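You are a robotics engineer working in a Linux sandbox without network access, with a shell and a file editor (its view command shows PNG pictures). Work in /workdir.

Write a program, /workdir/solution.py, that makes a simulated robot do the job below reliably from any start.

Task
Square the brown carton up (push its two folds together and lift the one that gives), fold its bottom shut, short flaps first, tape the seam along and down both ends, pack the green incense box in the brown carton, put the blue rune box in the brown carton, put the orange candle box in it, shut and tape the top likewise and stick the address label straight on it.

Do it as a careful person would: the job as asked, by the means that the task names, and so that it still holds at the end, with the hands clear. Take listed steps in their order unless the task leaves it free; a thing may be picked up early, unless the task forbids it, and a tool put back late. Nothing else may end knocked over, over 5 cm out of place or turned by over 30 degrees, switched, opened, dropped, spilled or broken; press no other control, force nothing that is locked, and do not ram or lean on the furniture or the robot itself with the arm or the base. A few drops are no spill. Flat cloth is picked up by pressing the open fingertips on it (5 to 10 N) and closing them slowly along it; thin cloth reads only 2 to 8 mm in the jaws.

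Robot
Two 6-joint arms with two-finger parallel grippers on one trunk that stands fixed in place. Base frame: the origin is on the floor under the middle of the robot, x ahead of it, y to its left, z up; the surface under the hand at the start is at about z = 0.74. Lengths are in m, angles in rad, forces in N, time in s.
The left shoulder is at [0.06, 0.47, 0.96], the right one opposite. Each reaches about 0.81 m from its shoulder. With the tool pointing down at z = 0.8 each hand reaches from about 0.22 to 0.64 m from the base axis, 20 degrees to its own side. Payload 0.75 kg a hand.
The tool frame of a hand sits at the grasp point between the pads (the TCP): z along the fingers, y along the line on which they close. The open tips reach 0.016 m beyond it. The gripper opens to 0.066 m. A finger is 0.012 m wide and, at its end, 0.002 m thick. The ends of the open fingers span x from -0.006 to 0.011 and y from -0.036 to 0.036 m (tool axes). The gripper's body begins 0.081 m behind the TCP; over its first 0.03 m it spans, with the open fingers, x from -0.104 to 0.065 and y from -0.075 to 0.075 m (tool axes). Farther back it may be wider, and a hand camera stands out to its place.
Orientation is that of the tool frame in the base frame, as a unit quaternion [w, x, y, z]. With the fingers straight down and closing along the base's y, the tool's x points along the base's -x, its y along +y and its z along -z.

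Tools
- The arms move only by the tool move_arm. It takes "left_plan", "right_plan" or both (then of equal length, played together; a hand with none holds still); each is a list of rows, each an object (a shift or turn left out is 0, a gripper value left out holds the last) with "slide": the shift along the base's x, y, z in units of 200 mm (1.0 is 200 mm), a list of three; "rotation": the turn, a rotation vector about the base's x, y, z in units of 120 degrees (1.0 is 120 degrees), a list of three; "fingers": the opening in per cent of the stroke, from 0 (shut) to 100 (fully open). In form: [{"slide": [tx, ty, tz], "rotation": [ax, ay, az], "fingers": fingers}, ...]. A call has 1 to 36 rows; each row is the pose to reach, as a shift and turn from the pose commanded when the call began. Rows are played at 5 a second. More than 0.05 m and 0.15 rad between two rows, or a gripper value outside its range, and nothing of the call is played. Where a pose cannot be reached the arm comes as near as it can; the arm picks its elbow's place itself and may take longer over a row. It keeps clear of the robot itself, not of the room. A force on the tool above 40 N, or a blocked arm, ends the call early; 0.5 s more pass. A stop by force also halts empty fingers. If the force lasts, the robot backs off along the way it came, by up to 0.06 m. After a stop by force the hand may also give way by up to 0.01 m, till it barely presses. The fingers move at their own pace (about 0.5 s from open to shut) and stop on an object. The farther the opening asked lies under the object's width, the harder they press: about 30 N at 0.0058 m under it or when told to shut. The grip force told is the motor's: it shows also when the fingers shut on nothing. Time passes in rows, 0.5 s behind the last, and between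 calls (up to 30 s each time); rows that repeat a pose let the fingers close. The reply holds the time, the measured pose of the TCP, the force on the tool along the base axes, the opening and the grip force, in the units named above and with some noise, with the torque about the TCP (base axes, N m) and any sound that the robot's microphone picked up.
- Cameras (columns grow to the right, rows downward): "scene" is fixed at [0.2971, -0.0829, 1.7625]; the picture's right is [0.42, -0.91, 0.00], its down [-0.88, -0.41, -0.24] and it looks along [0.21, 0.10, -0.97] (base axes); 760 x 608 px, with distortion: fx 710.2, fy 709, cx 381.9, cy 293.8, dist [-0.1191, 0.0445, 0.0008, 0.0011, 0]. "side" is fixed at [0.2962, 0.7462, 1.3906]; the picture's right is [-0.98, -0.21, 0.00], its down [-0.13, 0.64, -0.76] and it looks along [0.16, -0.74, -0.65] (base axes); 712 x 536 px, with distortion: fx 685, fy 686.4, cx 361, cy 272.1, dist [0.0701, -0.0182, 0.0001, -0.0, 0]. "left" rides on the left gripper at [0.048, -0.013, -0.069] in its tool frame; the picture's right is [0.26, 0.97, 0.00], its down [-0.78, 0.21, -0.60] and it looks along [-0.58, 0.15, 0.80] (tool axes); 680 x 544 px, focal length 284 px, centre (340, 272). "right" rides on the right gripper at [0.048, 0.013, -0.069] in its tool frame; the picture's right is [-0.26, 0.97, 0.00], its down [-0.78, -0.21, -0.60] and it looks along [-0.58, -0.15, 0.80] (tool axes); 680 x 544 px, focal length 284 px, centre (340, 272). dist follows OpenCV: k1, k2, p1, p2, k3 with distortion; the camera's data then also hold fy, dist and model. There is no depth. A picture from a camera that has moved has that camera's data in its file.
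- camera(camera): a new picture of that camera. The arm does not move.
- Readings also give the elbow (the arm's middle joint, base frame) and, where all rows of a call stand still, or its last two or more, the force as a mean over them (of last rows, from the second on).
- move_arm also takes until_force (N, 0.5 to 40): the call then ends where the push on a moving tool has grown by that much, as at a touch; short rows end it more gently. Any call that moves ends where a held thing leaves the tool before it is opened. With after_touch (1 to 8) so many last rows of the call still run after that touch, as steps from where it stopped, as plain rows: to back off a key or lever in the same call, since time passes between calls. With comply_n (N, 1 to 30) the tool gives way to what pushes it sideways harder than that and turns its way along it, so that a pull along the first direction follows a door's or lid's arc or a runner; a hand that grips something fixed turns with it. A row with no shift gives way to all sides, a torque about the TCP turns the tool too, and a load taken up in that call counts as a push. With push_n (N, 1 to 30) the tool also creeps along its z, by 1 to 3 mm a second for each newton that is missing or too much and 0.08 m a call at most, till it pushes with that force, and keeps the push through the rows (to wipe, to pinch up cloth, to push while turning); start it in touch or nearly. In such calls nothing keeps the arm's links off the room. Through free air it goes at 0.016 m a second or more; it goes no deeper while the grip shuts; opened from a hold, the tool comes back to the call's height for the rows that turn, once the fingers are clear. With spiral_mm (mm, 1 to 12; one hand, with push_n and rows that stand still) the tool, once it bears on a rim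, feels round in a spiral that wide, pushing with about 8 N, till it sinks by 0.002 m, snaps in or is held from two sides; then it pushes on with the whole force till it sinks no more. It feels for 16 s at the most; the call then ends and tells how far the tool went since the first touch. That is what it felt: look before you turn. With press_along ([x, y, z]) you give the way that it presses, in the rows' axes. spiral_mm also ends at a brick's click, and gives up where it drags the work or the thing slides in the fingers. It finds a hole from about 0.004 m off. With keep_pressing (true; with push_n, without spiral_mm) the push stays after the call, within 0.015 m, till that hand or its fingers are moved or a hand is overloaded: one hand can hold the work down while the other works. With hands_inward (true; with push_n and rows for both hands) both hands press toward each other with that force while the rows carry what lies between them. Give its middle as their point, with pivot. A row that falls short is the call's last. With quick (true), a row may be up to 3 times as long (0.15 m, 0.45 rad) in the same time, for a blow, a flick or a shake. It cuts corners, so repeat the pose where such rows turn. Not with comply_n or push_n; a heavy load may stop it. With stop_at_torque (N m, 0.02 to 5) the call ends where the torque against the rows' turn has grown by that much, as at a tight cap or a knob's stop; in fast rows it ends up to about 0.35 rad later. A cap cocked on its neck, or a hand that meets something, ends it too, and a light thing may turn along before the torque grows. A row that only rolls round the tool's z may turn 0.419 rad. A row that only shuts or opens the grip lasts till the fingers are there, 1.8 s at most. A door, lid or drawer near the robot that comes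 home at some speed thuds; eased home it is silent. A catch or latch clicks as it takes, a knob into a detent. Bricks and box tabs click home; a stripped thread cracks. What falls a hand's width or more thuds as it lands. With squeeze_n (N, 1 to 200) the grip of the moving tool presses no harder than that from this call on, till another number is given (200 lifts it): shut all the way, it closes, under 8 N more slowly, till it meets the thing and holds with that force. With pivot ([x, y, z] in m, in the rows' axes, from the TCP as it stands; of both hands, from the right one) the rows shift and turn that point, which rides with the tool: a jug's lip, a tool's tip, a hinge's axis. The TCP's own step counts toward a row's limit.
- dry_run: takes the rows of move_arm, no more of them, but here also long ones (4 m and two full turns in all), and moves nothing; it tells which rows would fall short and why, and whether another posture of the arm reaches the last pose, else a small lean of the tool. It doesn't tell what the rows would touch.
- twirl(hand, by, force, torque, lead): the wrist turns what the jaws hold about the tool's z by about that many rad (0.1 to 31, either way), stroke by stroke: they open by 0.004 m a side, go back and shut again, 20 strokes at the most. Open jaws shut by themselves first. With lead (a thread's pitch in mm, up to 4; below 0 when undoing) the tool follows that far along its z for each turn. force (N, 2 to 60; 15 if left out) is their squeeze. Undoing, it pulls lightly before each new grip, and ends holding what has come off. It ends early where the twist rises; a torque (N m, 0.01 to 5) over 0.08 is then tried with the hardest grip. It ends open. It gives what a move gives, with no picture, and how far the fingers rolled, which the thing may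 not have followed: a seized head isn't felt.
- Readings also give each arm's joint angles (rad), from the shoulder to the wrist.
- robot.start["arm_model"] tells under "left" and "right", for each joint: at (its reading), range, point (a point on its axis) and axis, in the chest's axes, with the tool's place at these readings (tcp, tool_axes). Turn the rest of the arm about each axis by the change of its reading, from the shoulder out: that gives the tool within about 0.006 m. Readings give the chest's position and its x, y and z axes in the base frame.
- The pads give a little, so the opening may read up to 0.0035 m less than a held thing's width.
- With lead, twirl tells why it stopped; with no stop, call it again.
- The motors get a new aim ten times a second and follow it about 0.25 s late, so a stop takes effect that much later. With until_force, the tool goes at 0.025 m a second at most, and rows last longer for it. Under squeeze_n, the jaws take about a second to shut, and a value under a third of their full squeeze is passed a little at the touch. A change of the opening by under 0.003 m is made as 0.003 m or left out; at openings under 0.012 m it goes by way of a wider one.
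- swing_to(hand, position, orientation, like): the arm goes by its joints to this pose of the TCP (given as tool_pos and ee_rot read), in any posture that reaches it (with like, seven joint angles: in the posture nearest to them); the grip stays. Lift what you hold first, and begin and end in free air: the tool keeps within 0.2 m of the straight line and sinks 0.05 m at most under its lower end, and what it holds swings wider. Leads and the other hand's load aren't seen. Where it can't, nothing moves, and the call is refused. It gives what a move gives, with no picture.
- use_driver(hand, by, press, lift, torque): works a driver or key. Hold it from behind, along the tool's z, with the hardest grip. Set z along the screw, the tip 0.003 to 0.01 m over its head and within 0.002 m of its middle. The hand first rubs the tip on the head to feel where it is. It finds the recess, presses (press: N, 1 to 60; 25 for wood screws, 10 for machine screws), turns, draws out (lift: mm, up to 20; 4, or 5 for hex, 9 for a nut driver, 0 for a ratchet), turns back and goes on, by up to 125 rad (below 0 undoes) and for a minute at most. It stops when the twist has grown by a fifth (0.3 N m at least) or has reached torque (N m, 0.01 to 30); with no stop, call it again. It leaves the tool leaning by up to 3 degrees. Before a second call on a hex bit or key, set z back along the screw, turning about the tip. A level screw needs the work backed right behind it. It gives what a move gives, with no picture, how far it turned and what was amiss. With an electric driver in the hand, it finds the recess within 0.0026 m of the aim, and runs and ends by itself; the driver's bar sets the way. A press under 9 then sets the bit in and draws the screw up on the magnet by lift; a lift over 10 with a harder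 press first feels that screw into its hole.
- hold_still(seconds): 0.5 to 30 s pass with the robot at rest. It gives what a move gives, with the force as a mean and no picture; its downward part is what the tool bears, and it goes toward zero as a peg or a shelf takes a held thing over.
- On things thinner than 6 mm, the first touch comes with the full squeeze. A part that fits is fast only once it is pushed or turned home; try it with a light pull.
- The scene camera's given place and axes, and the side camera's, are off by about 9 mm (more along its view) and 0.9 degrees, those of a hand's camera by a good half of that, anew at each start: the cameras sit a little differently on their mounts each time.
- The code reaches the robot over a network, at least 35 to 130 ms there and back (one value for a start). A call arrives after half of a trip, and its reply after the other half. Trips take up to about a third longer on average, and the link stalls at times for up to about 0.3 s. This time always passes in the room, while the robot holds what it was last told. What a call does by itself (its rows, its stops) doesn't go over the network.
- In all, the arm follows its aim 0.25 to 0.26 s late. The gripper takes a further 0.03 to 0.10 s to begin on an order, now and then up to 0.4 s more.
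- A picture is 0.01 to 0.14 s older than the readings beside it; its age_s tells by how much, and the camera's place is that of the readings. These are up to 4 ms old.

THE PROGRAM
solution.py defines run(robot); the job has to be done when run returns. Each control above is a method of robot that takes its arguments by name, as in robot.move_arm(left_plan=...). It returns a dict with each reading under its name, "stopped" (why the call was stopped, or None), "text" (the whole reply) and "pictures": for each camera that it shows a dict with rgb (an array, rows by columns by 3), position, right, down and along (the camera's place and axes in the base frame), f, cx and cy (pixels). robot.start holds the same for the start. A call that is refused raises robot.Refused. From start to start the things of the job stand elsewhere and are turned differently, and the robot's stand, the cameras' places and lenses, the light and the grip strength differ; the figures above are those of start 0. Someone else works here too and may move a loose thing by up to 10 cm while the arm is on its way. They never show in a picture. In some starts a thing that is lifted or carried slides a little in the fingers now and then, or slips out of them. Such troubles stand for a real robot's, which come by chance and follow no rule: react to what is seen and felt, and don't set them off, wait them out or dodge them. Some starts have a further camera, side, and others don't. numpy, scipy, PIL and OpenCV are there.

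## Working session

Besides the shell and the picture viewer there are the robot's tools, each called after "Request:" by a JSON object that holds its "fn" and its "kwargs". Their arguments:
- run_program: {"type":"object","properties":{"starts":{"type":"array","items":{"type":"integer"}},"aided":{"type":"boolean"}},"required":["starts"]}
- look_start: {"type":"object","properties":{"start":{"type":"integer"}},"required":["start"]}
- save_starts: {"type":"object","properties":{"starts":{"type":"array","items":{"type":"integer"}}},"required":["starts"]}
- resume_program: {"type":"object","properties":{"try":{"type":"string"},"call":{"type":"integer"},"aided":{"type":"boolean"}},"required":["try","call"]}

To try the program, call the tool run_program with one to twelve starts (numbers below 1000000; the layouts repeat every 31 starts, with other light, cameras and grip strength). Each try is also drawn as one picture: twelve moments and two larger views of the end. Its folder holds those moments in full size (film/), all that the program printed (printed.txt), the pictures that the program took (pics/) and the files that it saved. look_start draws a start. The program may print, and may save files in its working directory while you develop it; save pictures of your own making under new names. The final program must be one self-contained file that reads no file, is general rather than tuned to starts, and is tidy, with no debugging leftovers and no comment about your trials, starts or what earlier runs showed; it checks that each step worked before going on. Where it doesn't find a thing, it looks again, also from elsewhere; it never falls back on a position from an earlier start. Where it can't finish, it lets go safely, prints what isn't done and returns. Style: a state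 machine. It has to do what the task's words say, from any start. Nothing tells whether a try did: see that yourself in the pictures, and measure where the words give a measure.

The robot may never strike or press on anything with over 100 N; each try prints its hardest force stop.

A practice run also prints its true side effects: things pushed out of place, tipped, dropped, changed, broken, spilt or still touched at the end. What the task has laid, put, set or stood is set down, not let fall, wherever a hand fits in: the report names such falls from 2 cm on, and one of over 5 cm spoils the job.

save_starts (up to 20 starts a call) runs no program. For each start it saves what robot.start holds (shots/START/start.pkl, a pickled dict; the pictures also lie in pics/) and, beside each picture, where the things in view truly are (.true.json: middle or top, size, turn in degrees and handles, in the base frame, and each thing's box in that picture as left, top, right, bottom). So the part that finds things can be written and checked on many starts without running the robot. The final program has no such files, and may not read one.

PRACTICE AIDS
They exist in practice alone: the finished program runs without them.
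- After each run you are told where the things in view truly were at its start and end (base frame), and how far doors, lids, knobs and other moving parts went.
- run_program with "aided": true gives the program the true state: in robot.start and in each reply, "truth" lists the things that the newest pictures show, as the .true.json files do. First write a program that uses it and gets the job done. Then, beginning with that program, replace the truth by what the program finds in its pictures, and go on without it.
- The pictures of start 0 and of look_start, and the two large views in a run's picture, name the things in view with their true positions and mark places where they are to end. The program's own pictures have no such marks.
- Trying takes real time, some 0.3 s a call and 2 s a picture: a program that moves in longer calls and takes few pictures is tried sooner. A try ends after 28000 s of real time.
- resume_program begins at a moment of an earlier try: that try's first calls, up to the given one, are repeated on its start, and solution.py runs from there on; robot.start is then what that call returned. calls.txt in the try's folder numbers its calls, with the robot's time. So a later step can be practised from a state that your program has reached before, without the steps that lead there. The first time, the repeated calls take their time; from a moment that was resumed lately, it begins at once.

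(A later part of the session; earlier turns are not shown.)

```bash
cd /workdir; cat p/b_things.py
```

```text
# ------------------------------------------------------------------ things

TABLE, TRAY = 0.74, 0.749
LENGTH, WIDTH, HEIGHT, BOARD, FLAP = 0.22, 0.15, 0.101, 0.0035, 0.075
HALF_LENGTH, HALF_WIDTH = LENGTH / 2 + BOARD, WIDTH / 2 + BOARD
HINGE = {"left": 0.0472, "right": 0.0472, "near": 0.0513, "far": 0.0513}
ON_FLAPS, ON_BOTTOM = HINGE["near"] + FLAP, HINGE["near"] + BOARD / 2
BOXES = {"green incense box": ("green", (0.15, 0.036, 0.026)), "blue rune box": ("blue", (0.085, 0.052, 0.032)),
         "orange candle box": ("orange", (0.055, 0.055, 0.05))}
LABEL_LENGTH, LABEL_WIDTH, FEEDER_TOP = 0.114, 0.076, 0.824
ROLLER = 0.0125


class Solid:
    """A box shape, or a drum about its z: the pose of its middle, its size and its colour."""

    def __init__(self, pose, size, colour=None, drum=False):
        self.pose = pose if isinstance(pose, Pose) else Pose(pose)
        self.half, self.colour, self.drum = np.asarray(size, float) / 2, colour, drum

    def placed(self, frame):
        return Solid(frame @ self.pose, self.half * 2, self.colour, self.drum)

    def distance(self, points):
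        """Signed distance of points from its surface."""
        local = (points - self.pose.p) @ self.pose.R
        d = np.abs(local) - self.half
        if self.drum:
            d[..., 0], d[..., 1] = np.hypot(local[..., 0], local[..., 1]) - self.half[0], -1
        return np.linalg.norm(np.maximum(d, 0), axis=-1) + np.minimum(d.max(axis=-1), 0)

    def corners(self):
        if self.drum:
            return self.pose @ self.edges(0.02)[0]
        return self.pose @ (self.half * np.array(list(itertools.product((-1, 1), repeat=3))))

    def edges(self, step):
        """Points along its edges and the edges' directions, in its own frame."""
        if self.drum:
            angle = ramp(0, 2 * math.pi, min(0.6, step / self.half[0]))
            rim = Rz(np.tile(angle, 2))
            return rim[..., 0] * self.half[0] + np.repeat([Z, -Z], len(angle), 0) * self.half[2], rim[..., 1]
        points, directions = [], []
        for axis in np.flatnonzero(self.half > step / 2):
            along, n = np.eye(3)[axis], round(2 * self.half[axis] / step)
            run = ((np.arange(n) + 0.5) / n * 2 - 1)[:, None] * along
            points += [(run + np.insert(signs, axis, 0)) * self.half for signs in itertools.product((-1, 1), repeat=2)]
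            directions += [np.tile(along, (4 * n, 1))]
        return np.vstack(points), np.vstack(directions)

    def hit(self, eye, rays):
        """How far along each ray from the eye it is met (inf if not), and its normal there."""
        o, d = (eye - self.pose.p) @ self.pose.R, rays @ self.pose.R + 1e-12
        near, far = (-self.half * np.sign(d) - o) / d, (self.half * np.sign(d) - o) / d
        if self.drum:
            a, b = (d[:, :2] ** 2).sum(1), d[:, :2] @ o[:2]
            root = b * b - a * (o[:2] @ o[:2] - self.half[0] ** 2)
            root = np.sign(root) * np.sqrt(np.abs(root))
            near[:, :2], far[:, :2] = ((-b - root) / a)[:, None], ((-b + root) / a)[:, None]
        depth = near.max(1)
        return np.where((depth < far.min(1)) & (depth > 0), depth, np.inf), self.pose.R.T[near.argmax(1)]

    def balls(self, radius):
        """Rows (x, y, z, radius) of balls that roughly fill it."""
        grid = [np.linspace(-1, 1, math.ceil(h / radius * 1.3)) * (h - radius) if h > radius else [0] for h in self.half]
        middles = self.pose @ np.array(list(itertools.product(*grid)))
        middles = middles[self.distance(middles) < -0.5 * min(radius, self.half.min())]
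        return np.column_stack([middles, np.full(len(middles), radius)])


class Guess:
    """Numbers to be estimated: what is expected, how far off that may be (0: fixed) and the best value so far."""

    def __init__(self, expected, spread):
        self.expected, self.spread = np.array(expected, float), np.array(spread, float)
        self.value = self.expected.copy()

    @property
    def pose(self):
        return Pose(self.value[:3], rv(self.value[3:]))


class Thing:
    """Solids that move as one. Its pose is a base, a correction that is being estimated, and how it rests."""

    SLIDING = (0.03, 0.03, 0, 0, 0, 0.3)

    def __init__(self, name, parts, rest=Pose(), symmetry=2 * math.pi):
        self.name, self.parts, self.rest, self.symmetry = name, parts, rest, symmetry
        self.base = self.shift = None
        self.put(Pose())

    def put(self, base, spread=SLIDING):
        self.base, self.shift = base, Guess(np.zeros(6), spread)

    @property
    def ground(self):
        return self.base @ self.shift.pose

    @property
    def pose(self):
        return self.ground @ self.rest

    def solids(self):
        pose = self.pose
        return [part.placed(pose) for part in self.shape()]

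    def shape(self):
        return self.parts

    def guesses(self):
        return [self.shift]


class Carton(Thing):
    """The carton about the middle of its walls: x along it to the left, y to the near wall, z to the end in work.

    Its form is the angle between its walls, then how far each flap of that end is folded (degrees).
    """

    FLAPS = tuple(HINGE)

    def __init__(self):
        super().__init__("brown carton", [])
        self.form, self.bottom_shut = Guess((2, 0, 0, 0, 0), np.zeros(5)), False
        self.lay()

    def lay(self):
        self.rest, self.lying = Pose(Z * (TABLE + HALF_WIDTH), Rx(-math.pi / 2)), True

    def stand(self):
        self.rest, self.lying = Pose(Z * (TABLE + self.foot)), False

    def expect(self, **angles):
        """Set angles, by the name of a flap or as skew, each as (value, spread); the others stay as they are."""
        form = Guess(self.form.value, np.zeros(5))
        for name, (value, spread) in angles.items():
            i = (("skew",) + self.FLAPS).index(name)
            form.expected[i], form.value[i], form.spread[i] = value, value, spread
        self.form = form

    @property
    def foot(self):
        return ON_BOTTOM if self.bottom_shut else ON_FLAPS

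    @property
    def skew(self):
        return self.form.value[0]

    def flap(self, name):
        return self.form.value[1 + self.FLAPS.index(name)]

    @property
    def middle(self):
        return self.pose @ Pose(-X * WIDTH / 2 * math.cos(rad(self.skew)))

    @property
    def top(self):
        """The frame at the height of the walls' upper edge."""
        return self.middle @ Pose(Z * HEIGHT / 2)

    def shape(self):
        """The four walls, the four flaps of the end in work, then the other four."""
        across = -vec(math.cos(rad(self.skew)), math.sin(rad(self.skew)), 0)
        near = Y * WIDTH / 2
        sides = ((near + (X * LENGTH + across * WIDTH) / 2, across, WIDTH),
                 (near + (across * WIDTH - X * LENGTH) / 2, -across, WIDTH),
                 (near, X, LENGTH), (near + across * WIDTH, -X, LENGTH))
        walls, flaps = [], {1: [], -1: []}
        for name, (inner, along, width) in zip(self.FLAPS, sides):
            wall = Pose(inner, np.column_stack([along, (-along[1], along[0], 0), Z])) @ Pose(Y * BOARD / 2)
            walls.append(Solid(wall, (width, BOARD, HEIGHT), "card"))
            for end, angle in ((1, self.flap(name)), (-1, 90.0 * self.bottom_shut)):
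                plate = wall @ Pose(Z * end * HINGE[name], Rx(end * rad(angle))) @ Pose(Z * end * FLAP / 2)
                flaps[end].append(Solid(plate, (width - 0.004, BOARD, FLAP), "card"))
        return walls + flaps[1] + flaps[-1]

    def guesses(self):
        return [self.shift, self.form]


def make_box(name):
    colour, size = BOXES[name]
    return Thing(name, [Solid(Pose(), size, colour)], Pose(Z * (TRAY + size[2] / 2)), math.pi)


def make_gun():
    """The tape gun about its roller: x from the handle to the roller, y to the roll, z up as it lies."""
    return Thing("tape gun", [Solid((-0.231, 0.032, 0), (0.128, 0.022, 0.032), "red"),
                              Solid((-0.105, 0.06, 0.001), (0.074, 0.074, 0.054), "red", drum=True),
                              Solid((-0.105, 0.06, 0), (0.106, 0.106, 0.048), "tape", drum=True),
                              Solid((0, 0, 0), (0.025, 0.025, 0.052), "dark", drum=True),
                              Solid((-0.09, 0.02, -0.0275), (0.19, 0.05, 0.003))], Pose(Z * (TRAY + 0.029)))


def make_feeder():
    """The feeder about its label, x from the label's free end inwards."""
    return Thing("label feeder", [Solid(Pose(), (LABEL_LENGTH, LABEL_WIDTH, 0.0006), "white"),
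                                  Solid((0.0253, 0, -0.038), (0.118, 0.12, 0.074), "dark")], Pose(Z * FEEDER_TOP))


def make_tray(name, length, width):
    return Thing(name, [Solid(Pose(), (length, width, TRAY - TABLE), "card")], Pose(Z * (TRAY + TABLE) / 2), math.pi)


def make_leaflet():
    """The leaflet about the middle of its foot; it leans towards x."""
    sheet = Pose(R=Ry(rad(35))) @ Pose(Z * 0.16)
    return Thing("leaflet", [Solid(sheet, (0.003, 0.42, 0.32), "white")], Pose(Z * TABLE))
```

```bash
cd /workdir; cat p/c_sight.py
```

```text
# ------------------------------------------------------------------ sight

# Colours as hue (degrees) with its tolerance and a range of strength, in log ratios against neutral grey.
COLOURS = {"card": (54, 26, 0.2, 0.75), "tape": (58, 22, 0.62, 2.0), "orange": (57, 18, 0.85, 3.0),
           "red": (8, 22, 0.55, 3.0), "blue": (-112, 35, 0.35, 3.0), "green": (140, 25, 0.62, 3.0)}


def soft(value, width):
    """0 well below zero, 1 well above."""
    return np.clip(0.5 + value / width, 0, 1)


class Camera:
    """A camera, and what is learnt about how it truly sits on its mount."""

    def __init__(self, name, arm=None):
        self.name, self.arm = name, arm
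        scale = 0.55 if arm else 1.0
        self.error = Guess(np.zeros(6), vec(0.006, 0.006, 0.01, 0.011, 0.011, 0.011) * scale)
        self.mount = None

    def pose(self, told, readings):
        arm = self.arm
        if arm is None:
            return told @ self.error.pose
        return fk(arm.hand, readings[arm][0] + arm.offsets.value) @ self.mount @ self.error.pose


class View:
    """One picture, with the arms' readings at its time."""

    def __init__(self, camera, picture, arms):
        self.camera, self.readings = camera, {arm: (arm.read, arm.width) for arm in arms}
        u, _, v = np.linalg.svd(np.column_stack([picture["right"], picture["down"], picture["along"]]))
        self.told = Pose(picture["position"], u @ v)
        if camera.arm:
            camera.mount = fk(camera.arm.hand, camera.arm.read).inv() @ self.told
        self.focal, self.centre = vec(picture["f"], picture.get("fy", picture["f"])), vec(picture["cx"], picture["cy"])
        self.dist = picture.get("dist", np.zeros(5))
        self.rgb = cv2.GaussianBlur(np.asarray(picture["rgb"], np.float32), (0, 0), 0.6)
        self.size = vec(self.rgb.shape[1], self.rgb.shape[0])
        self.light = self.rgb.max(axis=2) / 255
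        tint = -np.diff(np.log(cv2.GaussianBlur(self.rgb, (0, 0), 0.7) + 4), axis=2)
        greyish = (np.abs(tint - (0.05, 0.13)) < (0.11, 0.22)).all(axis=2) & (self.light > 0.3) & (self.light < 0.95)
        tint -= np.median(tint[greyish], axis=0) if greyish.sum() > 3000 else np.float32((0.06, 0.12))
        self.strength, self.hue = cv2.cartToPolar(tint[..., 0].copy(), tint[..., 1].copy(), angleInDegrees=True)
        self.masks = {}

    @property
    def pose(self):
        return self.camera.pose(self.told, self.readings)

    def mask(self, colour):
        """How well each pixel has that colour, from 0 to 1."""
        if colour not in self.masks:
            if colour in COLOURS:
                hue, tolerance, low, high = COLOURS[colour]
                fits = (soft(tolerance - np.abs(wrap(self.hue - hue, 360)), 12) * soft(self.strength - low, 0.12)
                        * soft(high - self.strength, 0.2) * soft(self.light - 0.17, 0.08))
            else:
                low, high = {"white": (0.72, 2), "grey": (0.3, 0.75), "dark": (-1, 0.38)}[colour]
                fits = (soft(self.light - low, 0.08) * soft(high - self.light, 0.08)
                        * soft((0.4 if colour == "dark" else 0.17) - self.strength, 0.1))
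            self.masks[colour] = fits.astype(np.float32)
        return self.masks[colour]

    def project(self, points, pose=None):
        """Pixels of points; what is behind the camera or far to its side lands far outside the picture."""
        pose = pose or self.pose
        local = (points - pose.p) @ pose.R
        xy = local[..., :2] / np.maximum(local[..., 2:], 1e-4)
        x, y, (k1, k2, p1, p2, k3) = xy[..., 0], xy[..., 1], self.dist
        r = np.minimum(x * x + y * y, 1.3 * ((self.size / 2 / self.focal) ** 2).sum())
        gain = 1 + r * (k1 + r * (k2 + r * k3))
        bent = np.stack([x * gain + 2 * p1 * x * y + p2 * (r + 2 * x * x),
                         y * gain + 2 * p2 * x * y + p1 * (r + 2 * y * y)], -1)
        return np.clip(bent * self.focal + self.centre, -1e4, 1e4)

    def shows(self, points, pose=None):
        """Which points are in the picture and not hidden by the arms."""
        pose = pose or self.pose
        pixels = self.project(points, pose)
        free = ((pixels > 4) & (pixels < self.size - 5)).all(-1)
        rays, reach = unit(points - pose.p), np.linalg.norm(points - pose.p, axis=-1)
        for arm, (read, width) in self.readings.items():
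            middles, radii = arm_balls(arm.hand, (read + arm.offsets.value)[None], width)
            own = arm is self.camera.arm
            middles = middles[0] - (self.pose @ self.camera.error.pose.inv() if own else pose).p
            for middle, radius in zip(middles, radii + (0.002 if own else 0.006)):
                if norm(middle) > radius + 0.005:
                    along = rays @ middle
                    free &= (along < 0) | (along > reach) | (middle @ middle - along * along > radius * radius)
        return free

    @staticmethod
    def sample(image, pixels):
        return cv2.remap(image, pixels.astype(np.float32), None, cv2.INTER_LINEAR, borderMode=cv2.BORDER_REPLICATE)


class Outline:
    """Points on the edges of a thing that should show in a view, and where the picture has them."""

    def __init__(self, view, thing, others=(), parts=None, step=0.008):
        self.view, self.thing = view, thing
        solids, pose = thing.solids(), view.pose
        parts = [i for i, solid in enumerate(solids) if solid.colour] if parts is None else parts
        edges = [solids[i].edges(step) for i in parts]
        self.part = np.repeat(parts, [len(points) for points, _ in edges])
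        self.local = np.vstack([points for points, _ in edges])
        along = np.vstack([directions @ solids[i].pose.R.T for i, (_, directions) in zip(parts, edges)])
        points = self.points(solids)
        solids = solids + list(others)

        def cast(targets):
            hits = [solid.hit(pose.p, unit(targets - pose.p)) for solid in solids]
            first, index = np.argmin([depth for depth, _ in hits], axis=0), np.arange(len(targets))
            return (np.array([depth for depth, _ in hits])[first, index], np.array([n for _, n in hits])[first, index],
                    first)

        reach = np.linalg.norm(points - pose.p, axis=1)
        seen = view.shows(points, pose) & (cast(points)[0] > reach - 0.0015)
        self.keep(seen)
        points, along, reach = points[seen], along[seen], reach[seen]
        aside = unit(np.cross(points - pose.p, along)) * (reach * 1.2 / view.focal[0])[:, None]
        (depth_a, normal_a, solid_a), (depth_b, normal_b, solid_b) = cast(points + aside), cast(points - aside)
        colours, own = np.array([str(solid.colour) for solid in solids]), len(solids) - len(others)
        mine_a, mine_b = [np.isfinite(depth) & (first < own) & (colours[first] == colours[self.part])
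                          for depth, first in ((depth_a, solid_a), (depth_b, solid_b))]
        step_in_depth = np.abs(np.minimum(depth_a, 9) - np.minimum(depth_b, 9)) > 0.012
        real = (mine_a != mine_b) | (mine_a & (step_in_depth | (np.abs((normal_a * normal_b).sum(1)) < 0.9)))
        self.keep(real)
        self.pixels, self.rim = view.project(points[real], pose), (mine_a != mine_b)[real]
        tangent = unit(view.project(points[real] + along[real] * 0.001, pose) - self.pixels)
        self.normal = tangent[:, ::-1] * (1, -1)
        outward = view.project((points + aside * np.where(mine_a, -1, 1)[:, None])[real], pose) - self.pixels
        self.normal *= np.sign((self.normal * outward).sum(1))[:, None]
        self.colour = colours[self.part]
        self.offset = self.clarity = np.zeros(len(self.pixels))

    def keep(self, which):
        self.part, self.local = self.part[which], self.local[which]

    def points(self, solids):
        R, p = np.array([solid.pose.R for solid in solids]), np.array([solid.pose.p for solid in solids])
        return (R[self.part] @ self.local[..., None])[..., 0] + p[self.part]

    def match(self, reach):
        """Look across each edge, so many pixels either way, for a step that has the thing's colour on its inner side."""
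        if not len(self.pixels):
            return self
        steps = np.arange(-math.ceil(reach) - 3, math.ceil(reach) + 4)
        line = self.pixels[:, None] + self.normal[:, None] * steps[:, None]
        side = (self.normal[:, ::-1] * (1, -1))[:, None]
        profile = sum(View.sample(self.view.rgb, line + side * shift) for shift in (-1.5, 0, 1.5)) / 3
        change = profile[:, 2:] - profile[:, :-2]
        grey = change.mean(axis=2, keepdims=True)
        edge = np.sqrt(grey[..., 0] ** 2 + 2.5 * ((change - grey) ** 2).sum(axis=2))
        member = np.zeros(line.shape[:2])
        for colour in set(self.colour):
            member[self.colour == colour] = View.sample(self.view.mask(colour), line[self.colour == colour])
        inner, outer, here = member[:, :-6], member[:, 6:], edge[:, 2:-2]
        gate = np.where(self.rim[:, None], (0.1 + 0.9 * inner) * (1 - 0.7 * outer), 0.1 + 0.5 * np.maximum(inner, outer))
        peak = (here >= edge[:, 1:-3]) & (here >= edge[:, 3:-1])
        merit = peak * gate * here / (here + 10) * np.exp(-0.5 * (steps[3:-3] / reach) ** 2)
        best, index = merit.argmax(1), np.arange(len(merit))
        before, top, after = (edge[index, best + k] for k in (1, 2, 3))
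        self.offset = steps[3:-3][best] + np.clip(0.5 * (after - before) / (2 * top - before - after + 1e-6), -0.5, 0.5)
        self.clarity = soft(merit[index, best] - 0.14, 0.14)
        return self

    def misses(self, solids):
        found = self.pixels + self.normal * self.offset[:, None]
        return ((self.view.project(self.points(solids)) - found) * self.normal).sum(1)


def solids_of(things, but=None):
    return [solid for thing in things if thing is not but for solid in thing.solids()]


def fit(guesses, sightings, things, reaches, rims_above=6):
    """Adjust the guesses till the things' edges lie on those in the pictures, looking ever less far for them.

    A sighting is a view and a thing in it; the other things may hide parts of that.
    """
    free = [(guess, i) for guess in guesses for i in np.flatnonzero(guess.spread)]
    spread = np.array([guess.spread[i] for guess, i in free])
    for reach in reaches:
        outlines = [Outline(view, thing, solids_of(things, thing)).match(reach) for view, thing in sightings]
        outlines = [outline for outline in outlines if len(outline.pixels)]
        if not outlines:
            return
        trust = np.concatenate([o.clarity * (o.rim | (reach <= rims_above)) / (1 + len(o.pixels) / 60) for o in outlines])

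        def misses():
            solids = {thing: thing.solids() for thing in {outline.thing for outline in outlines}}
            return np.concatenate([outline.misses(solids[outline.thing]) for outline in outlines])

        error, columns = misses(), []
        for guess, i in free:
            guess.value[i] += guess.spread[i] * 1e-3
            columns.append((misses() - error) * 1e3)
            guess.value[i] -= guess.spread[i] * 1e-3
        J, move = np.array(columns).T, np.zeros(len(free))
        stray = np.array([guess.value[i] - guess.expected[i] for guess, i in free]) / spread
        for scale in np.geomspace(reach, max(0.7, reach / 5), 6):
            weight = trust / (1 + ((error + J @ move) / scale) ** 2) ** 2 / max(1.0, reach / 3) ** 2
            move = -np.linalg.solve(J.T @ (J * weight[:, None]) + np.eye(len(free)), J.T @ (weight * error) + stray)
        for (guess, i), change in zip(free, move * spread):
            guess.value[i] += change


def agreement(thing, views, things, parts=None):
    """How many points on a thing's rim should show in these views, and which share of them the pictures bear out."""
    outlines = [Outline(view, thing, solids_of(things, thing), parts).match(2) for view in views]
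    count = sum(outline.rim.sum() for outline in outlines)
    return count, sum((outline.clarity * outline.rim * (np.abs(outline.offset) < 2)).sum() for outline in outlines) / max(count, 1)


def from_above(view, middle, half, z, cell):
    """The points of a level square, rows along x and columns along y, and their pixels."""
    ticks = np.arange(-round(half / cell), round(half / cell) + 1) * cell
    points = np.stack(np.broadcast_arrays(middle[0] + ticks[:, None], middle[1] + ticks, z), -1)
    return points, view.project(points)


def candidates(thing, view, around, reach, yaws, count=3, cell=0.004):
    """Ground poses within reach of a point at which the thing's colours best cover those of the picture."""
    solids = [solid.placed(thing.rest) for solid in thing.shape() if solid.colour]
    corners = [solid.corners() for solid in solids]
    pivot = np.vstack(corners).mean(0) * (1, 1, 0)
    level, eye = np.vstack(corners)[:, 2].mean(), view.pose.p
    size = max(np.linalg.norm((points - pivot)[:, :2], axis=1).max() for points in corners) * 1.4 + 0.03
    points, pixels = from_above(view, around, reach + size, level, cell)
    shown, side, colours = view.shows(points), 2 * round(size / cell) + 1, [solid.colour for solid in solids]
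    maps = {colour: (shown * (2 * View.sample(view.mask(colour), pixels) - 1)).astype(np.float32) for colour in colours}
    scores = []
    for yaw in yaws:
        stamp = np.zeros((side, side), np.uint8)
        for k in np.argsort([-norm(solid.pose.p - eye * Z) for solid in solids]):
            placed = (corners[k] - pivot) @ Rz(yaw).T + (around[0], around[1], 0)
            cast = eye + (placed - eye) * ((level - eye[2]) / (placed[:, 2:] - eye[2]))
            hull = cv2.convexHull(np.int32(((cast[:, :2] - around[:2]) / cell + side // 2)[:, ::-1] * 8))
            cv2.fillConvexPoly(stamp, hull, list(maps).index(colours[k]) + 1, shift=3)
        ring = (cv2.dilate(stamp, np.ones((7, 7), np.uint8)) > 0) & (stamp == 0)
        score = 0
        for k, image in enumerate(maps.values()):
            inside = stamp == k + 1
            kernel = inside / max(inside.sum(), 30) - 0.5 * ring / ring.sum()
            score = score + cv2.matchTemplate(image, kernel.astype(np.float32), cv2.TM_CCORR) / len(maps) / 1.5
        scores.append(score)
    scores, found = np.array(scores), []
    offsets = (np.arange(scores.shape[1]) - scores.shape[1] // 2) * cell
    for _ in range(count):
        k, i, j = np.unravel_index(scores.argmax(), scores.shape)
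        ground = flat_pose(around[0] + offsets[i], around[1] + offsets[j], yaws[k]) @ Pose(-pivot)
        found.append((float(scores[k, i, j]), ground))
        alike = np.abs(wrap(np.asarray(yaws) - yaws[k], thing.symmetry)) < 0.4
        scores[alike, max(0, i - 8):i + 9, max(0, j - 8):j + 9] = -9
    return found
```

```bash
cd /workdir; cat p/d_motion.py p/e_plan.py
```

```text
# ------------------------------------------------------------------ motion

class Arm:
    """One soft arm: where it is, where it is meant to be, and the command that takes it there."""

    def __init__(self, hand):
        self.hand, self.side = hand, SIDE[hand]
        self.offsets = Guess(np.zeros(6), np.radians([0.7, 0.8, 0.9, 1.8, 1.1, 3.0]))     # true angles less readings
        self.camera = Camera(hand, self)
        self.read = self.goal = self.asked = self.sent = None
        self.rub = np.zeros(6)          # the side on which each joint's friction bears
        self.trim = np.zeros(6)         # what feedback has added to the command
        self.load = None                # (weight in N, its place in the tool frame)
        self.held = None                # balls that cover what it holds, in the tool frame
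        self.width = 0.0

    def take(self, reply):
        q = np.delete(np.array(reply[self.hand + "_joint angles"], float), 2)
        tool, J = jacobian(self.hand, q)
        self.read = q + np.linalg.pinv(J[:3], 0.05) @ (np.array(reply[self.hand + "_tool_pos"]) - tool.p)
        self.width = reply[self.hand + "_gripper_width"]

    def restart(self, reply):
        """The robot has put its command where the arm stands."""
        self.sent = Pose(reply[self.hand + "_tool_pos"], from_quat(reply[self.hand + "_ee_rot"]))
        self.goal, self.asked, self.rub, self.trim = self.q, self.read, np.zeros(6), np.zeros(6)

    @property
    def q(self):
        return self.read + self.offsets.value

    @property
    def pose(self):
        return fk(self.hand, self.q)

    @property
    def aim(self):
        return fk(self.hand, self.goal)

    def balls(self, postures=None, opening=None):
        postures = self.q[None] if postures is None else postures
        return arm_balls(self.hand, postures, self.width if opening is None else opening, self.held)

    def command(self, q, push=None):
        """The posture to ask for so that the arm goes to posture q, bearing its load and pushing with (force, point)."""
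        self.rub = np.clip(self.rub + (q - self.goal) / 0.002, -1, 1)
        self.goal = q
        sag, friction = sag_and_friction(self.hand, q)
        lead = sag + friction * self.rub + self.trim
        tool, J = jacobian(self.hand, q)
        for force, point in ([(self.load[0] * Z, self.load[1])] if self.load else []) + ([push] if push else []):
            lead = lead + J.T @ np.r_[force, np.cross(tool.R @ point, force)] / STIFFNESS
        return np.clip(q - self.offsets.value + lead, LIMITS[:, 0] + 0.003, LIMITS[:, 1] - 0.003)


class Step:
    """A pose on a tool path, with the force to push with at a point of the tool."""

    def __init__(self, pose, force=None, at=TIP):
        self.pose, self.push = pose, None if force is None else (force, at)

    def moved(self, shift):
        return Step(self.pose.moved(shift))

    def backed(self, distance):
        return Step(self.pose.backed(distance))


def touch(frame, point, axes, at=TIP, force=None):
    """The step that puts a point of the tool on a point of a frame; axes and force are given in that frame too."""
    return Step(frame @ Pose(point - axes @ at, axes), None if force is None else frame.R @ force, at)


def filled(poses, step):
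    """The poses after the first, with others between them so that they are at most a step (m) apart."""
    path = []
    for start, end in zip(poses, poses[1:]):
        shift, turn = start.gap(end)
        path += [start.toward(end, t) for t in ramp(0, 1, 1 / max(1, shift / step, turn / min(0.15, step * 6)))]
    return path


def rows_between(hand, start, end):
    """Into how many rows a move between two postures has to be cut."""
    n = max(1, math.ceil(np.abs(end - start).max() / 0.14))
    while True:
        tool = fk(hand, np.linspace(start, end, n + 1))
        shift = np.linalg.norm(np.diff(tool.p, axis=0), axis=1).max()
        turn = np.arccos(np.clip(((tool.R[1:] * tool.R[:-1]).sum(axis=(1, 2)) - 1) / 2, -1, 1)).max()
        worst = max(shift / 0.044, turn / 0.135)
        if worst <= 1:
            return n
        n = max(n + 1, math.ceil(n * worst))


class Body:
    """Both arms and the cameras, in true (calibrated) coordinates."""

    def __init__(self, robot):
        self.robot = robot
        self.arms = self.left, self.right = Arm("left"), Arm("right")
        self.scene = Camera("scene")
        self.heard = []
        for arm in self.arms:
            arm.take(robot.start)
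            arm.restart(robot.start)
            View(arm.camera, robot.start["pictures"][arm.hand], self.arms)

    def other(self, arm):
        return self.left if arm is self.right else self.right

    def call(self, name, **arguments):
        try:
            reply = getattr(self.robot, name)(**arguments)
        except self.robot.Refused as refusal:
            raise Trouble(f"{name} was refused: {refusal}") from None
        if "left_tool_pos" in reply:
            for arm in self.arms:
                arm.take(reply)
        if reply.get("heard"):
            self.heard.append(str(reply["heard"]))
        return reply

    def picture(self, camera):
        return View(camera, self.call("camera", camera=camera.name)["pictures"][camera.name], self.arms)

    def check(self, reply, arms):
        fault = reply["stopped"] or next((key for key in reply if "out of reach" in key), None)
        if fault:
            for arm in arms:
                arm.restart(reply)
            raise Trouble(fault)

    def swing(self, arm, q):
        """Go to a posture by the joints; this also fixes what the command is."""
        asked = arm.command(q)
        pose = fk(arm.hand, asked)
        reply = self.call("swing_to", hand=arm.hand, position=pose.p.tolist(), orientation=to_quat(pose.R),
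                          like=np.insert(asked, 2, 0).tolist())
        arm.asked, arm.sent = asked, pose
        self.check(reply, [arm])

    def play(self, plans, opening=None, **options):
        """Play lists of (posture, push), one for each arm, together."""
        rows = {arm: [] for arm in plans}
        for i in range(max(len(plan) for plan in plans.values())):
            asked = {arm: arm.command(*plan[min(i, len(plan) - 1)]) for arm, plan in plans.items()}
            parts = max(rows_between(arm.hand, arm.asked, asked[arm]) for arm in plans)
            for arm in plans:
                rows[arm] += [fk(arm.hand, q) for q in np.linspace(arm.asked, asked[arm], parts + 1)[1:]]
                arm.asked = asked[arm]
        fingers = {} if opening is None else {"fingers": float(np.clip(opening / STROKE * 100, 0, 100))}
        for first in range(0, len(rows[next(iter(plans))]), 36):
            arguments = dict(options)
            for arm in plans:
                base, part = arm.sent, rows[arm][first:first + 36]
                arguments[arm.hand + "_plan"] = [{"slide": ((pose.p - base.p) / 0.2).tolist(), **fingers,
                                                  "rotation": (lg(pose.R @ base.R.T) / rad(120)).tolist()} for pose in part]
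                arm.sent = part[-1]
            self.check(self.call("move_arm", **arguments), plans)

    def follow(self, paths, opening=None):
        """Follow lists of steps, one for each arm, together."""
        plans = {}
        for arm, steps in paths.items():
            postures = ik(arm.hand, [step.pose for step in steps], np.sign(arm.goal[4]))
            if ease(np.vstack([arm.goal, postures])) < -0.12:
                raise Trouble(f"the {arm.hand} arm cannot follow its path")
            plans[arm] = [(q, step.push) for q, step in zip(postures, steps)]
        self.play(plans, opening)

    def go(self, targets, step=0.025, opening=None):
        """Straight moves to a step, one for each arm, at so many metres a row."""
        n = max(len(filled([arm.aim, target.pose], step)) for arm, target in targets.items())
        self.follow({arm: [Step(arm.aim.toward(target.pose, t)) for t in ramp(0, 1, 1 / n)]
                     for arm, target in targets.items()}, opening)

    def pass_through(self, arm, postures, opening=None):
        """Go through postures by the joints. A straight wrist is crossed by swings, as tool paths stick there."""
        fine = [q for a, b in zip([arm.goal] + postures, postures)
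                for q in a + (b - a) * ramp(0, 1, 0.13 / max(np.abs(b - a).max(), 1e-6))[:, None]]
        run, crossing = [], abs(arm.goal[4]) < STRAIGHT_WRIST * 0.9
        for q in fine:
            bent = abs(q[4]) > STRAIGHT_WRIST * 0.9
            if bent and not crossing:
                run.append((q, None))
                continue
            if run:
                self.play({arm: run}, opening)
            run, crossing = [], not bent
            if bent or (np.abs(q - arm.goal).max() > 0.6 and abs(q[4]) > 0.06):
                self.swing(arm, q)
        if run or opening is not None:
            self.play({arm: run or [(arm.goal, None)]}, opening)

    def settle(self, *arms, within=0.0012):
        """In free air, take out what is left between aim and reading."""
        for _ in range(3):
            off = [arm for arm in arms
                   if norm(arm.pose @ TIP - arm.aim @ TIP) > within or arm.pose.gap(arm.aim)[1] > 0.012]
            if not off:
                break
            for arm in off:
                error = arm.goal - arm.q
                matters = np.abs(error) > vec(1, 1, 1.5, 2.5, 2.5, 5) * 1e-3
                turning = matters & (np.sign(error) != np.sign(arm.rub))
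                arm.rub = np.where(matters, np.sign(error), arm.rub)
                arm.trim = np.clip(arm.trim + np.where(turning, 0.3, 0.9) * error * matters, -0.06, 0.06)
            self.play({arm: [(arm.goal, None)] for arm in off})

    def grip(self, arms, opening):
        self.play({arm: [(arm.goal, None)] * 2 for arm in arms}, opening)


# ------------------------------------------------------------------ planning

ROOMY = 0.04            # clearances count up to this


def clearance(balls, solids, touchable=(), other=None):
    """For each posture, how far the balls stay from the solids and from other balls. Fingertips may meet the touchable."""
    middles, radii = balls
    room = np.full(middles.shape[:2], ROOMY)
    for solid, first in [(solid, 0) for solid in solids] + [(solid, FINGERTIPS) for solid in touchable]:
        extent = np.abs(solid.pose.R) @ solid.half + ROOMY
        near = (np.abs(middles - solid.pose.p) < extent + radii[:, None]).all(-1)
        near[:, :first] = False
        if near.any():
            room[near] = np.minimum(room[near], solid.distance(middles[near]) - radii[np.nonzero(near)[1]])
    room = room.min(1)
    if other is not None:
        theirs = np.broadcast_to(other[0], (len(middles),) + other[0].shape[1:])
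        squares = ((middles ** 2).sum(-1)[..., None] + (theirs ** 2).sum(-1)[:, None]
                   - 2 * middles @ np.swapaxes(theirs, 1, 2))
        room = np.minimum(room, (np.sqrt(np.maximum(squares, 0)) - radii[:, None] - other[1]).min(axis=(1, 2)))
    return room


class Way:
    """A way of doing a tool path: the option that gave it, its postures and how well it goes."""

    def __init__(self, option, postures, merit):
        self.option, self.postures, self.merit = option, postures, merit
        self.room = ROOMY

    @property
    def start(self):
        return self.postures[0]


def ways(arm, make, options, solids, touchable=(), opening=0.0, other=None, cost=None, least=0.002, bends=(1, -1),
         enough=0.015):
    """Among the tool paths make(*option), the best that the arm can follow clear of everything; None if there is none.

    Of two that both go with ease, the one of less cost(*option) wins.
    """
    feasible = []
    for option in options:
        poses = [step.pose for step in make(*option)]
        for bend in bends:
            postures = ik(arm.hand, poses, bend)
            slack = ease(postures)
            if slack > 0:
                merit = min(slack, 0.2) - (cost(*option) if cost else 0) - 0.004 * np.abs(postures[0] - arm.goal).sum()
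                feasible.append(Way(option, postures, merit))
    best = None
    for way in sorted(feasible, key=lambda way: -way.merit):
        if best and way.merit <= best.merit:
            break
        way.room = clearance(arm.balls(way.postures, opening), solids, touchable, other).min()
        way.merit -= 25 * max(0, enough - way.room)
        if way.room > least and (best is None or way.merit > best.merit):
            best = way
    return best


def route(arm, goal, solids, other, opening=None, allowed=None):
    """Postures, ending at the goal, between which the joints can turn evenly without meeting anything."""
    start, random = arm.goal, np.random.default_rng(0)
    opening = max(arm.width, opening or 0)

    def room(postures):
        return clearance(arm.balls(postures, opening), solids, (), other)

    ends = np.array([start, goal])
    tight = room(ends)
    tight = np.minimum(tight * 0.7, tight - 0.002)

    def free(a, b):
        postures = np.linspace(a, b, 2 + int((np.abs(b - a) * (14, 14, 11, 5, 6, 3)).sum() * 2))
        need = (tight + 0.03 * np.abs(postures[:, None] - ends).sum(-1)).min(1)
        return (allowed is None or allowed(postures)) and (room(postures) > np.minimum(need, 0.02)).all()

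    if free(start, goal):
        return [goal]
    reached = [[start], [goal]]
    for attempt in range(400):
        for end, near, far in ((0, *reached), (1, *reached[::-1])):
            wild = min(1.0, 0.15 + attempt / 120)
            via = (ends[end] + (ends[1 - end] - ends[end]) * random.uniform(0, 0.5) * random.integers(0, 2, 6)
                   - vec(0, 0.6, 0, 0, 0, 0) * random.uniform(0.1, 1) + random.normal(0, wild, 6) * (0.3, 0.2, 0.4, 1, 0.7, 1))
            via = np.clip(via, RANGE[:, 0], RANGE[:, 1])
            if not free(ends[end], via):
                continue
            near.append(via)
            for partner in [far[0]] + sorted(far[1:], key=lambda q: np.abs(q - via).sum())[:2]:
                if free(via, partner):
                    return ([via, partner] if end == 0 else [partner, via]) + [goal]
    raise Trouble(f"no free way for the {arm.hand} arm")
```

```bash
cd /workdir; for f in ex/sq.py ex/fl2.py ex/fl3.py; do echo "### $f"; cat $f; done
```

```text
### ex/sq.py
FC=vec(-0.003,0,0.016); RC=vec(0.0095,0,0.016)
def at_pt(p,R,pt): return Pose(p-R@pt,R)
def cpose(b):
    t=b.truth['brown carton']; return flat_pose(t['centre'][0],t['centre'][1],rad(t['yaw']+90),0.74)
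def rep(b,t): log(t,st(b.left)); log('   ',st(b.right)); log('   ',cart(b))
def pushes(b,plans,**k):
    """plans: {arm:[(pose,force,point)]}"""
    out={}
    for a,pl in plans.items():
        q=a.goal; out[a]=[]
        for pose,f,pt in pl:
            q=follow(a.hand,q,pose); out[a].append(Step(q,None,(f,pt)))
    return b.play(out,**k)
def ang(b):
    if 'brown carton left wall' in b.live: return b.truth['brown carton left wall']['now']
    if 'brown carton right wall' in b.live: return b.truth['brown carton right wall']['now']
    if 'brown carton back wall' in b.live: return 180-b.truth['brown carton back wall']['now']
    return -1
def parts(b):
    for n in sorted(b.live):
        t=b.truth[n]
        if 'carton' in n: log('   ',n[13:],t.get('centre',t.get('top')),t.get('now',''),t.get('yaw',''),t.get('tilt',''))
def square(b,C,shift=-0.05,zr=0.007,top=121):
    L,R=b.left,b.right
    dz={L:0.,R:0.}
    def rp(y,z,lean=18): return at_pt(C@vec(0,y,z+dz[R]),C.R@aim(90,lean),FC)
    def lp(y,z,lean=16): return at_pt(C@vec(0,y,z+dz[L]+0.0125*math.sin(rad(lean))),C.R@aim(-90,lean),FC)
    def fc(a): return C.inv()@(a.pose@FC)
    b.go({R:rp(-0.275,0.03),L:lp(0.125,0.026)},opening=0.0); b.settle(L,R); cam(b,'side')
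    b.go({R:rp(-0.272,0.008),L:lp(0.122,0.004)},0.01)
    b.go({R:rp(-0.272,-0.001),L:lp(0.122,-0.005)},0.003)
    for a in(L,R): dz[a]=(a.pose@RC)[2]-0.74
    b.go({R:rp(-0.272,zr+0.002),L:lp(0.122,0.0)}); b.go({R:rp(-0.268,zr)}); b.settle(R,within=0.0006)
    def at(th,F,inl=0,outr=0):
        t=rad(min(th,88)); p=rad(max(0,th-88))
        Ky,Kz=-0.11-0.15*math.cos(t),0.15*math.sin(t)+0.0035
        Ay,Az=-0.11+0.22*math.cos(p),0.22*math.sin(p)
        sh=shift*(1-math.cos(t))
        d=C.R@unit(vec(0,Ay-Ky,Az+0.0035-Kz))
        return (rp(Ky+sh-outr,Kz-0.0087+zr+outr*0.3,np.interp(th,[100,135],[18,30])),d*F,FC),(lp(Ay+sh-inl,Az,np.interp(th,[35,88],[16,46])),-d*F*vec(1,1,min(1,p*10))-Z*np.interp(th,[10,40,80,85],[3,1.5,1.5,0]),FC)
    def do(seq,name):
        a=[at(*x) for x in seq]; pushes(b,{R:[x[0] for x in a],L:[x[1] for x in a]})
        d=norm(fc(L)-fc(R)); th=deg(math.acos(min(1,(d*d-0.22**2-0.15**2)/0.066)))+1.2
        log(name,'th(d)=%.1f'%th,'eL',np.round((L.tip-L.aim@TIP)*1e3),'eR',np.round((R.tip-R.aim@TIP)*1e3),ang(b),cart(b)[-40:])
        return th
    pushes(b,{R:[(rp(y,zr),Z*0,FC) for y in(-0.265,-0.262,-0.26)],L:[(lp(y,0),-Z*3,FC) for y in(0.118,0.114,0.11)]})
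    do([(2,f) for f in(2,4,6,8)],'press')
    do([(3,8),(4,9),(5,10),(6,11),(6,12),(6,13)],'lift')
    do([(t,13.5) for t in np.arange(7.5,24.1,1.5)],24)
    do([(t,np.interp(t,[24,35,50,80],[13,8,4,2])) for t in range(26,81,2)],80)
    do([(t,2) for t in range(82,131,2)],130); do([(132,3),(134,4),(135,5),(135,5)],135)
    do([(135,3),(135,1)]+[(t,0.5) for t in range(133,104,-2)],'ease')
    for u0 in(0,0.5): do([(105-17*u,0,0.012*u,0.012*u) for u in np.linspace(u0,u0+0.5,7)[1:]],'ease')
    b.go({R:R.aim.moved(C.R@vec(0,-0.03,0.02)),L:L.aim.moved(C.R@vec(0,0.03,0.002))},0.008); rep(b,'free')
    b.go({R:R.aim.moved(C.R@vec(0,-0.08,0.05)),L:[L.aim.moved(C.R@vec(0,0.02,0.05)),L.aim.moved(C.R@vec(0,0.1,0.16))]}); cam(b,'side','scene'); log(cart(b),ang(b))
def turn(b,K0,K1,o0=-45,gam=35,N=7,up=0.0):
    """K: centre of the walls, y along the length; turned by +90 deg about its y."""
    L,R=b.left,b.right
    G={}
    for a in(L,R):
        Rt=Ry(rad(o0))@aim(-90*a.side,90-gam)
        G[a]=at_pt(vec(0,0.1135*a.side,up),Rt,FC)
    def out(a,d): return (K0@G[a]).moved(K0.R@Y*a.side*d)
    for a in(L,R):
        q=best(a,out(a,0.05).moved(Z*0.1)); log(np.degrees(q)); b.play({a:b.joint_path(a,q)})
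    b.go({a:out(a,0.025) for a in G},opening=0.066); b.settle(L,R); cam(b,'side')
    def hold(K,f): return {a:(K@G[a],-K.R@Y*a.side*f+Z*0.5*min(1,f/N),FC) for a in G}
    def do(seq,name):
        h=[hold(*x) for x in seq]; pushes(b,{a:[x[a] for x in h] for a in G}); rep(b,name)
    b.go({a:out(a,0) for a in G},0.006)
    do([(K0,N*i/4) for i in range(1,5)],'squeeze')
    def mid(u):
        K=K0.toward(K1,u); t=u*math.pi/2
        low=0.0785*math.cos(t)+0.1265*math.sin(t)
        K.p[2]=0.74+low+0.012
        return K
    do([(K0.toward(mid(0),u),N) for u in(0.5,1)]+[(mid(u),N) for u in np.linspace(0,0.5,9)[1:]],'half'); cam(b,'side')
    do([(mid(u),N) for u in np.linspace(0.5,1,9)[1:]],'turned')
    do([(mid(1).toward(K1,u),N) for u in(0.3,0.6,0.8,1)],'down'); cam(b,'side')
    do([(K1,N*i/4) for i in range(3,-1,-1)],'ease')
    b.go({a:(K1@G[a]).moved(K1.R@Y*a.side*0.03) for a in G},0.008)
    b.go({a:(K1@G[a]).moved(K1.R@Y*a.side*0.09+Z*0.1+vec(-0.05,0,0)) for a in G}); cam(b,'side','scene'); true_carton(b)
def flap_grip(a,al,h,beta,s=0.055):
    """tool in the lying carton's frame (origin: centre of walls; flaps toward -x)"""
    return Pose((-0.0475,0.11175*a.side,0))@Pose(R=Rz(-a.side*rad(beta)))@Pose((-s,0,h),aim(0,90-al))
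def stand(b,K0,K1,al=25,h=0.015,beta=22,foot=0.1265):
    L,R=b.left,b.right; A=(L,R)
    def back(a,d): T=K0@flap_grip(a,al,h,0); return T.moved(-T.R[:,2]*d)
    for a in A:
        q=branch(a,[back(a,0.06).moved(Z*0.08),back(a,0),K0.toward(K1,0.5).moved(Z*0.04)@flap_grip(a,al,h,beta),K1.moved(Z*0.01)@flap_grip(a,al,h,beta)]); b.play({a:b.joint_path(a,q)})
    b.go({a:back(a,0.06) for a in A},opening=0.04); b.settle(L,R); cam(b,'side')
    b.go({a:back(a,0) for a in A},0.015); rep(b,'at')
    b.play({a:[Step(a.goal,0.0)]*2 for a in A}); rep(b,'grip')
    def mid(u):
        K=K0.toward(K1,u); t=u*math.pi/2
        K.p[2]=0.74+0.0785*math.cos(t)+foot*math.sin(t)+0.01
        return K
    def do(seq,name): b.trace({a:[K@flap_grip(a,al,h,bb) for K,bb in seq] for a in A}); rep(b,name)
    do([(K0.toward(mid(0),u),0) for u in(0.5,1)]+[(mid(u),beta*min(1,2*u)) for u in np.linspace(0,0.5,9)[1:]],'half'); cam(b,'side')
    do([(mid(u),beta) for u in np.linspace(0.5,1,9)[1:]],'turned'); log([np.degrees(a.q).round() for a in A])
    b.settle(L,R); rep(b,'settled')
    do([(mid(1).toward(K1,u),beta) for u in(0.3,0.6,0.8,1)],'down'); cam(b,'side')
    b.play({a:[Step(a.goal,0.066)]*2 for a in A}); rep(b,'open')
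    b.go({a:[a.aim.moved(-a.aim.R[:,2]*0.045),at_tip(vec(0.35,0.25*a.side,1.02),aim(-50*a.side,10))] for a in A}); cam(b,'side','scene'); true_carton(b)
### ex/fl2.py
MID=vec(0.004,0,0.016)
def short2(b,U,ends,r=0.052):
    L,R=b.left,b.right; A=(L,R)
    def at(a,f,F=0.0):
        t=rad(f); s=a.side
        p=vec(s*(0.11-r*math.sin(t)+0.0035*math.cos(t)),0,-0.0033+r*math.cos(t)+0.0035*math.sin(t)); n=vec(-s*math.cos(t),0,-math.sin(t))
        lean=np.interp(f,[0,80,105,130,150],[45,45,38,26,10]); pt=vec(np.interp(f,[30,60],[-0.003,0.0095]),0,0.016)
        return at_pt(U@p,U.R@aim(180 if s>0 else 0,lean),pt),U.R@n*F,pt
    for a in A:
        q=branch(a,[at(a,-25)[0].moved(Z*0.05),at(a,0)[0],at(a,90)[0],at(a,140)[0]]); st_=b.joint_path(a,q); st_[0].opening=0; b.play({a:st_})
    b.go({a:at(a,-25)[0] for a in A}); b.settle(L,R); cam(b,'side','scene'); f0=-25; rest=-8
    for e in ends:
        pushes(b,{a:[at(a,f,np.interp(f-rest,[0,10,45],[0,2.5,7])) for f in np.linspace(f0,e,int((e-f0)/7)+2)[1:]] for a in A}); log('at',e,fl(b)); rep(b,''); cam(b,'side')
        f0=e-60; rest=e-42
        pushes(b,{a:[at(a,f,0) for f in np.linspace(e,f0,8)[1:]] for a in A}); log('  rest',fl(b))
    b.go({a:[at(a,60)[0],at(a,60)[0].moved(Z*0.08+U.R@X*a.side*0.1)] for a in A}); cam(b,'side','scene'); true_carton(b)
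def long2(b,U,ends,r=0.058,x=0.0):
    L,R=b.left,b.right; A=(L,R)
    def at(a,f,F=0.0):
        t=rad(f); s=-a.side
        p=vec(x+a.side*np.interp(f,[30,80],[0,0.015]),s*(0.075-r*math.sin(t)+0.0035*math.cos(t)),0.0008+r*math.cos(t)+0.0035*math.sin(t)); n=vec(0,-s*math.cos(t),-math.sin(t))
        Rt=aim(172,48) if a is L else aim(-22,48)
        return at_pt(U@p,U.R@Rt,MID),U.R@n*F,MID
    for a in A:
        q=branch(a,[at(a,-20)[0].moved(Z*0.035),at(a,0)[0],at(a,90)[0]]); st_=b.joint_path(a,q); st_[0].opening=0; b.play({a:st_})
    b.go({a:at(a,-20)[0] for a in A}); b.settle(L,R); cam(b,'side','scene'); f0=-20
    for e in ends:
        pushes(b,{a:[at(a,f,np.interp(f,[-5,5,90],[0,1.5,4])) for f in np.linspace(f0,e,int((e-f0)/6)+2)[1:]] for a in A}); log('at',e,fl(b)); rep(b,''); cam(b,'side')
        f0=e
        if e>30 and 'bb' in fl(b) and b.truth['brown carton back bottom flap']['now']<e-35: break
    pushes(b,{a:[at(a,f,0) for f in np.linspace(f0,min(f0-30,30),10)[1:]] for a in A}); log('  rest',fl(b))
    b.go({a:a.aim.moved(Z*0.05+U.R@X*a.side*0.1) for a in A}); cam(b,'side','scene'); true_carton(b)
### ex/fl3.py
def bridge(b,U,rest=73):
    L,R=b.left,b.right; A=(L,R)
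    FAR=vec(0.003,0.0345,0.016)
    def r_(n): log(n,fl(b)); log('    ',st(L)); log('    ',st(R)); true_carton(b)
    def w(x,z,lam,F=0): return at_pt(U@vec(x,-0.008,z),U.R@aim(180,lam,90),FAR),-Z*F,vec(0,0,0.016)
    def lf(s,f,x,F=0.0,r=0.058,a=R):
        t=rad(f); p=vec(x,s*(0.07675-r*math.sin(t)+0.00175*math.cos(t)),0.0008+r*math.cos(t)+0.00175*math.sin(t)); n=vec(0,-s*math.cos(t),-math.sin(t))
        Rt=aim(175,48) if a is L else aim(-25,50)
        return at_pt(U@p,U.R@Rt,MID),U.R@n*F,MID
    def pin(f,back=0,V=0):
        F=U@Pose((0,0.07675,0.0008),Rx(rad(f))); T=F@Pose((-0.085,0,0.05),aim(0,60))
        return T.moved(-T.R[:,2]*back),-Z*V,T.inv()@(F@vec(-0.06,0,0))
    q=branch(L,[w(-0.055,0.09,25)[0],w(-0.05,0,20)[0]]); st_=b.joint_path(L,q); st_[0].opening=0.066; b.play({L:st_})
    q=branch(R,[pin(0,0.06)[0],pin(0)[0],pin(65)[0]]); st_=b.joint_path(R,q); st_[0].opening=0.04; b.play({R:st_})
    b.settle(R); b.go({R:pin(0)[0]},0.015); b.grip(R,0); pushes(b,{R:[pin(0,0,4)]}); r_('pinched')
    b.go({L:w(-0.055,0.03,25)[0]}); b.settle(L); cam(b,'side')
    pushes(b,{L:[w(-0.055+0.002*u,0.03-0.04*u,25-3*u,2*u) for u in np.linspace(0,1,7)[1:]]}); r_('held'); cam(b,'side'); f0=0
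    for e in(15,30,50):
        pushes(b,{R:[pin(f,0,5) for f in np.linspace(f0,e,int((e-f0)/6)+2)[1:]]}); r_('at %d'%e); f0=e
    cam(b,'side')
    b.go({L:[w(-0.051,0.03,22)[0].moved(-U.R@Y*0.008),w(-0.03,0.13,22)[0].moved(-U.R@Y*0.01)]},0.012); r_('out'); cam(b,'side')
    pushes(b,{R:[pin(f,0,5) for f in (55,60,65)]}); r_('at 65')
    b.go({L:w(0.1,0.15,30)[0]})
    q=branch(L,[lf(-1,-20,0.02,a=L)[0].moved(Z*0.035),lf(-1,0,0.02,a=L)[0],lf(-1,90,0.02,a=L)[0]]); st_=b.joint_path(L,q); st_[0].opening=0; b.play({L:st_}); f0=-20
    b.go({L:lf(-1,-20,0.0,a=L)[0]})
    for e in(20,50,90,105):
        pushes(b,{L:[lf(-1,f,0.0+0.02*f/100,np.interp(f,[-5,5,90],[0,1,4]),a=L) for f in np.linspace(f0,e,int((e-f0)/6)+2)[1:]]}); r_('at %d'%e); f0=e
    cam(b,'side')
    pushes(b,{R:[pin(f,0,2) for f in (55,45,38)]}); b.grip(R,0.02); b.go({R:[pin(38,0.07)[0],pin(38,0.07)[0].moved(Z*0.04+U.R@Y*0.03)]}); r_('let go')
    b.go({R:lf(1,15,-0.025)[0]},opening=0.0); f0=15
    for e in(60,90,105):
        pushes(b,{R:[lf(1,f,-0.025,np.interp(f,[30,40,90],[0,1,4])) for f in np.linspace(f0,e,int((e-f0)/6)+2)[1:]]}); r_('at %d'%e); f0=e
    cam(b,'side')
    pushes(b,{L:[lf(-1,f,0.02,a=L) for f in np.linspace(100,30,9)],R:[lf(1,f,-0.025) for f in np.linspace(100,30,9)]}); r_('rest')
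    b.go({a:a.aim.moved(Z*0.05+U.R@X*a.side*0.1) for a in A}); cam(b,'side','scene'); true_carton(b)
```

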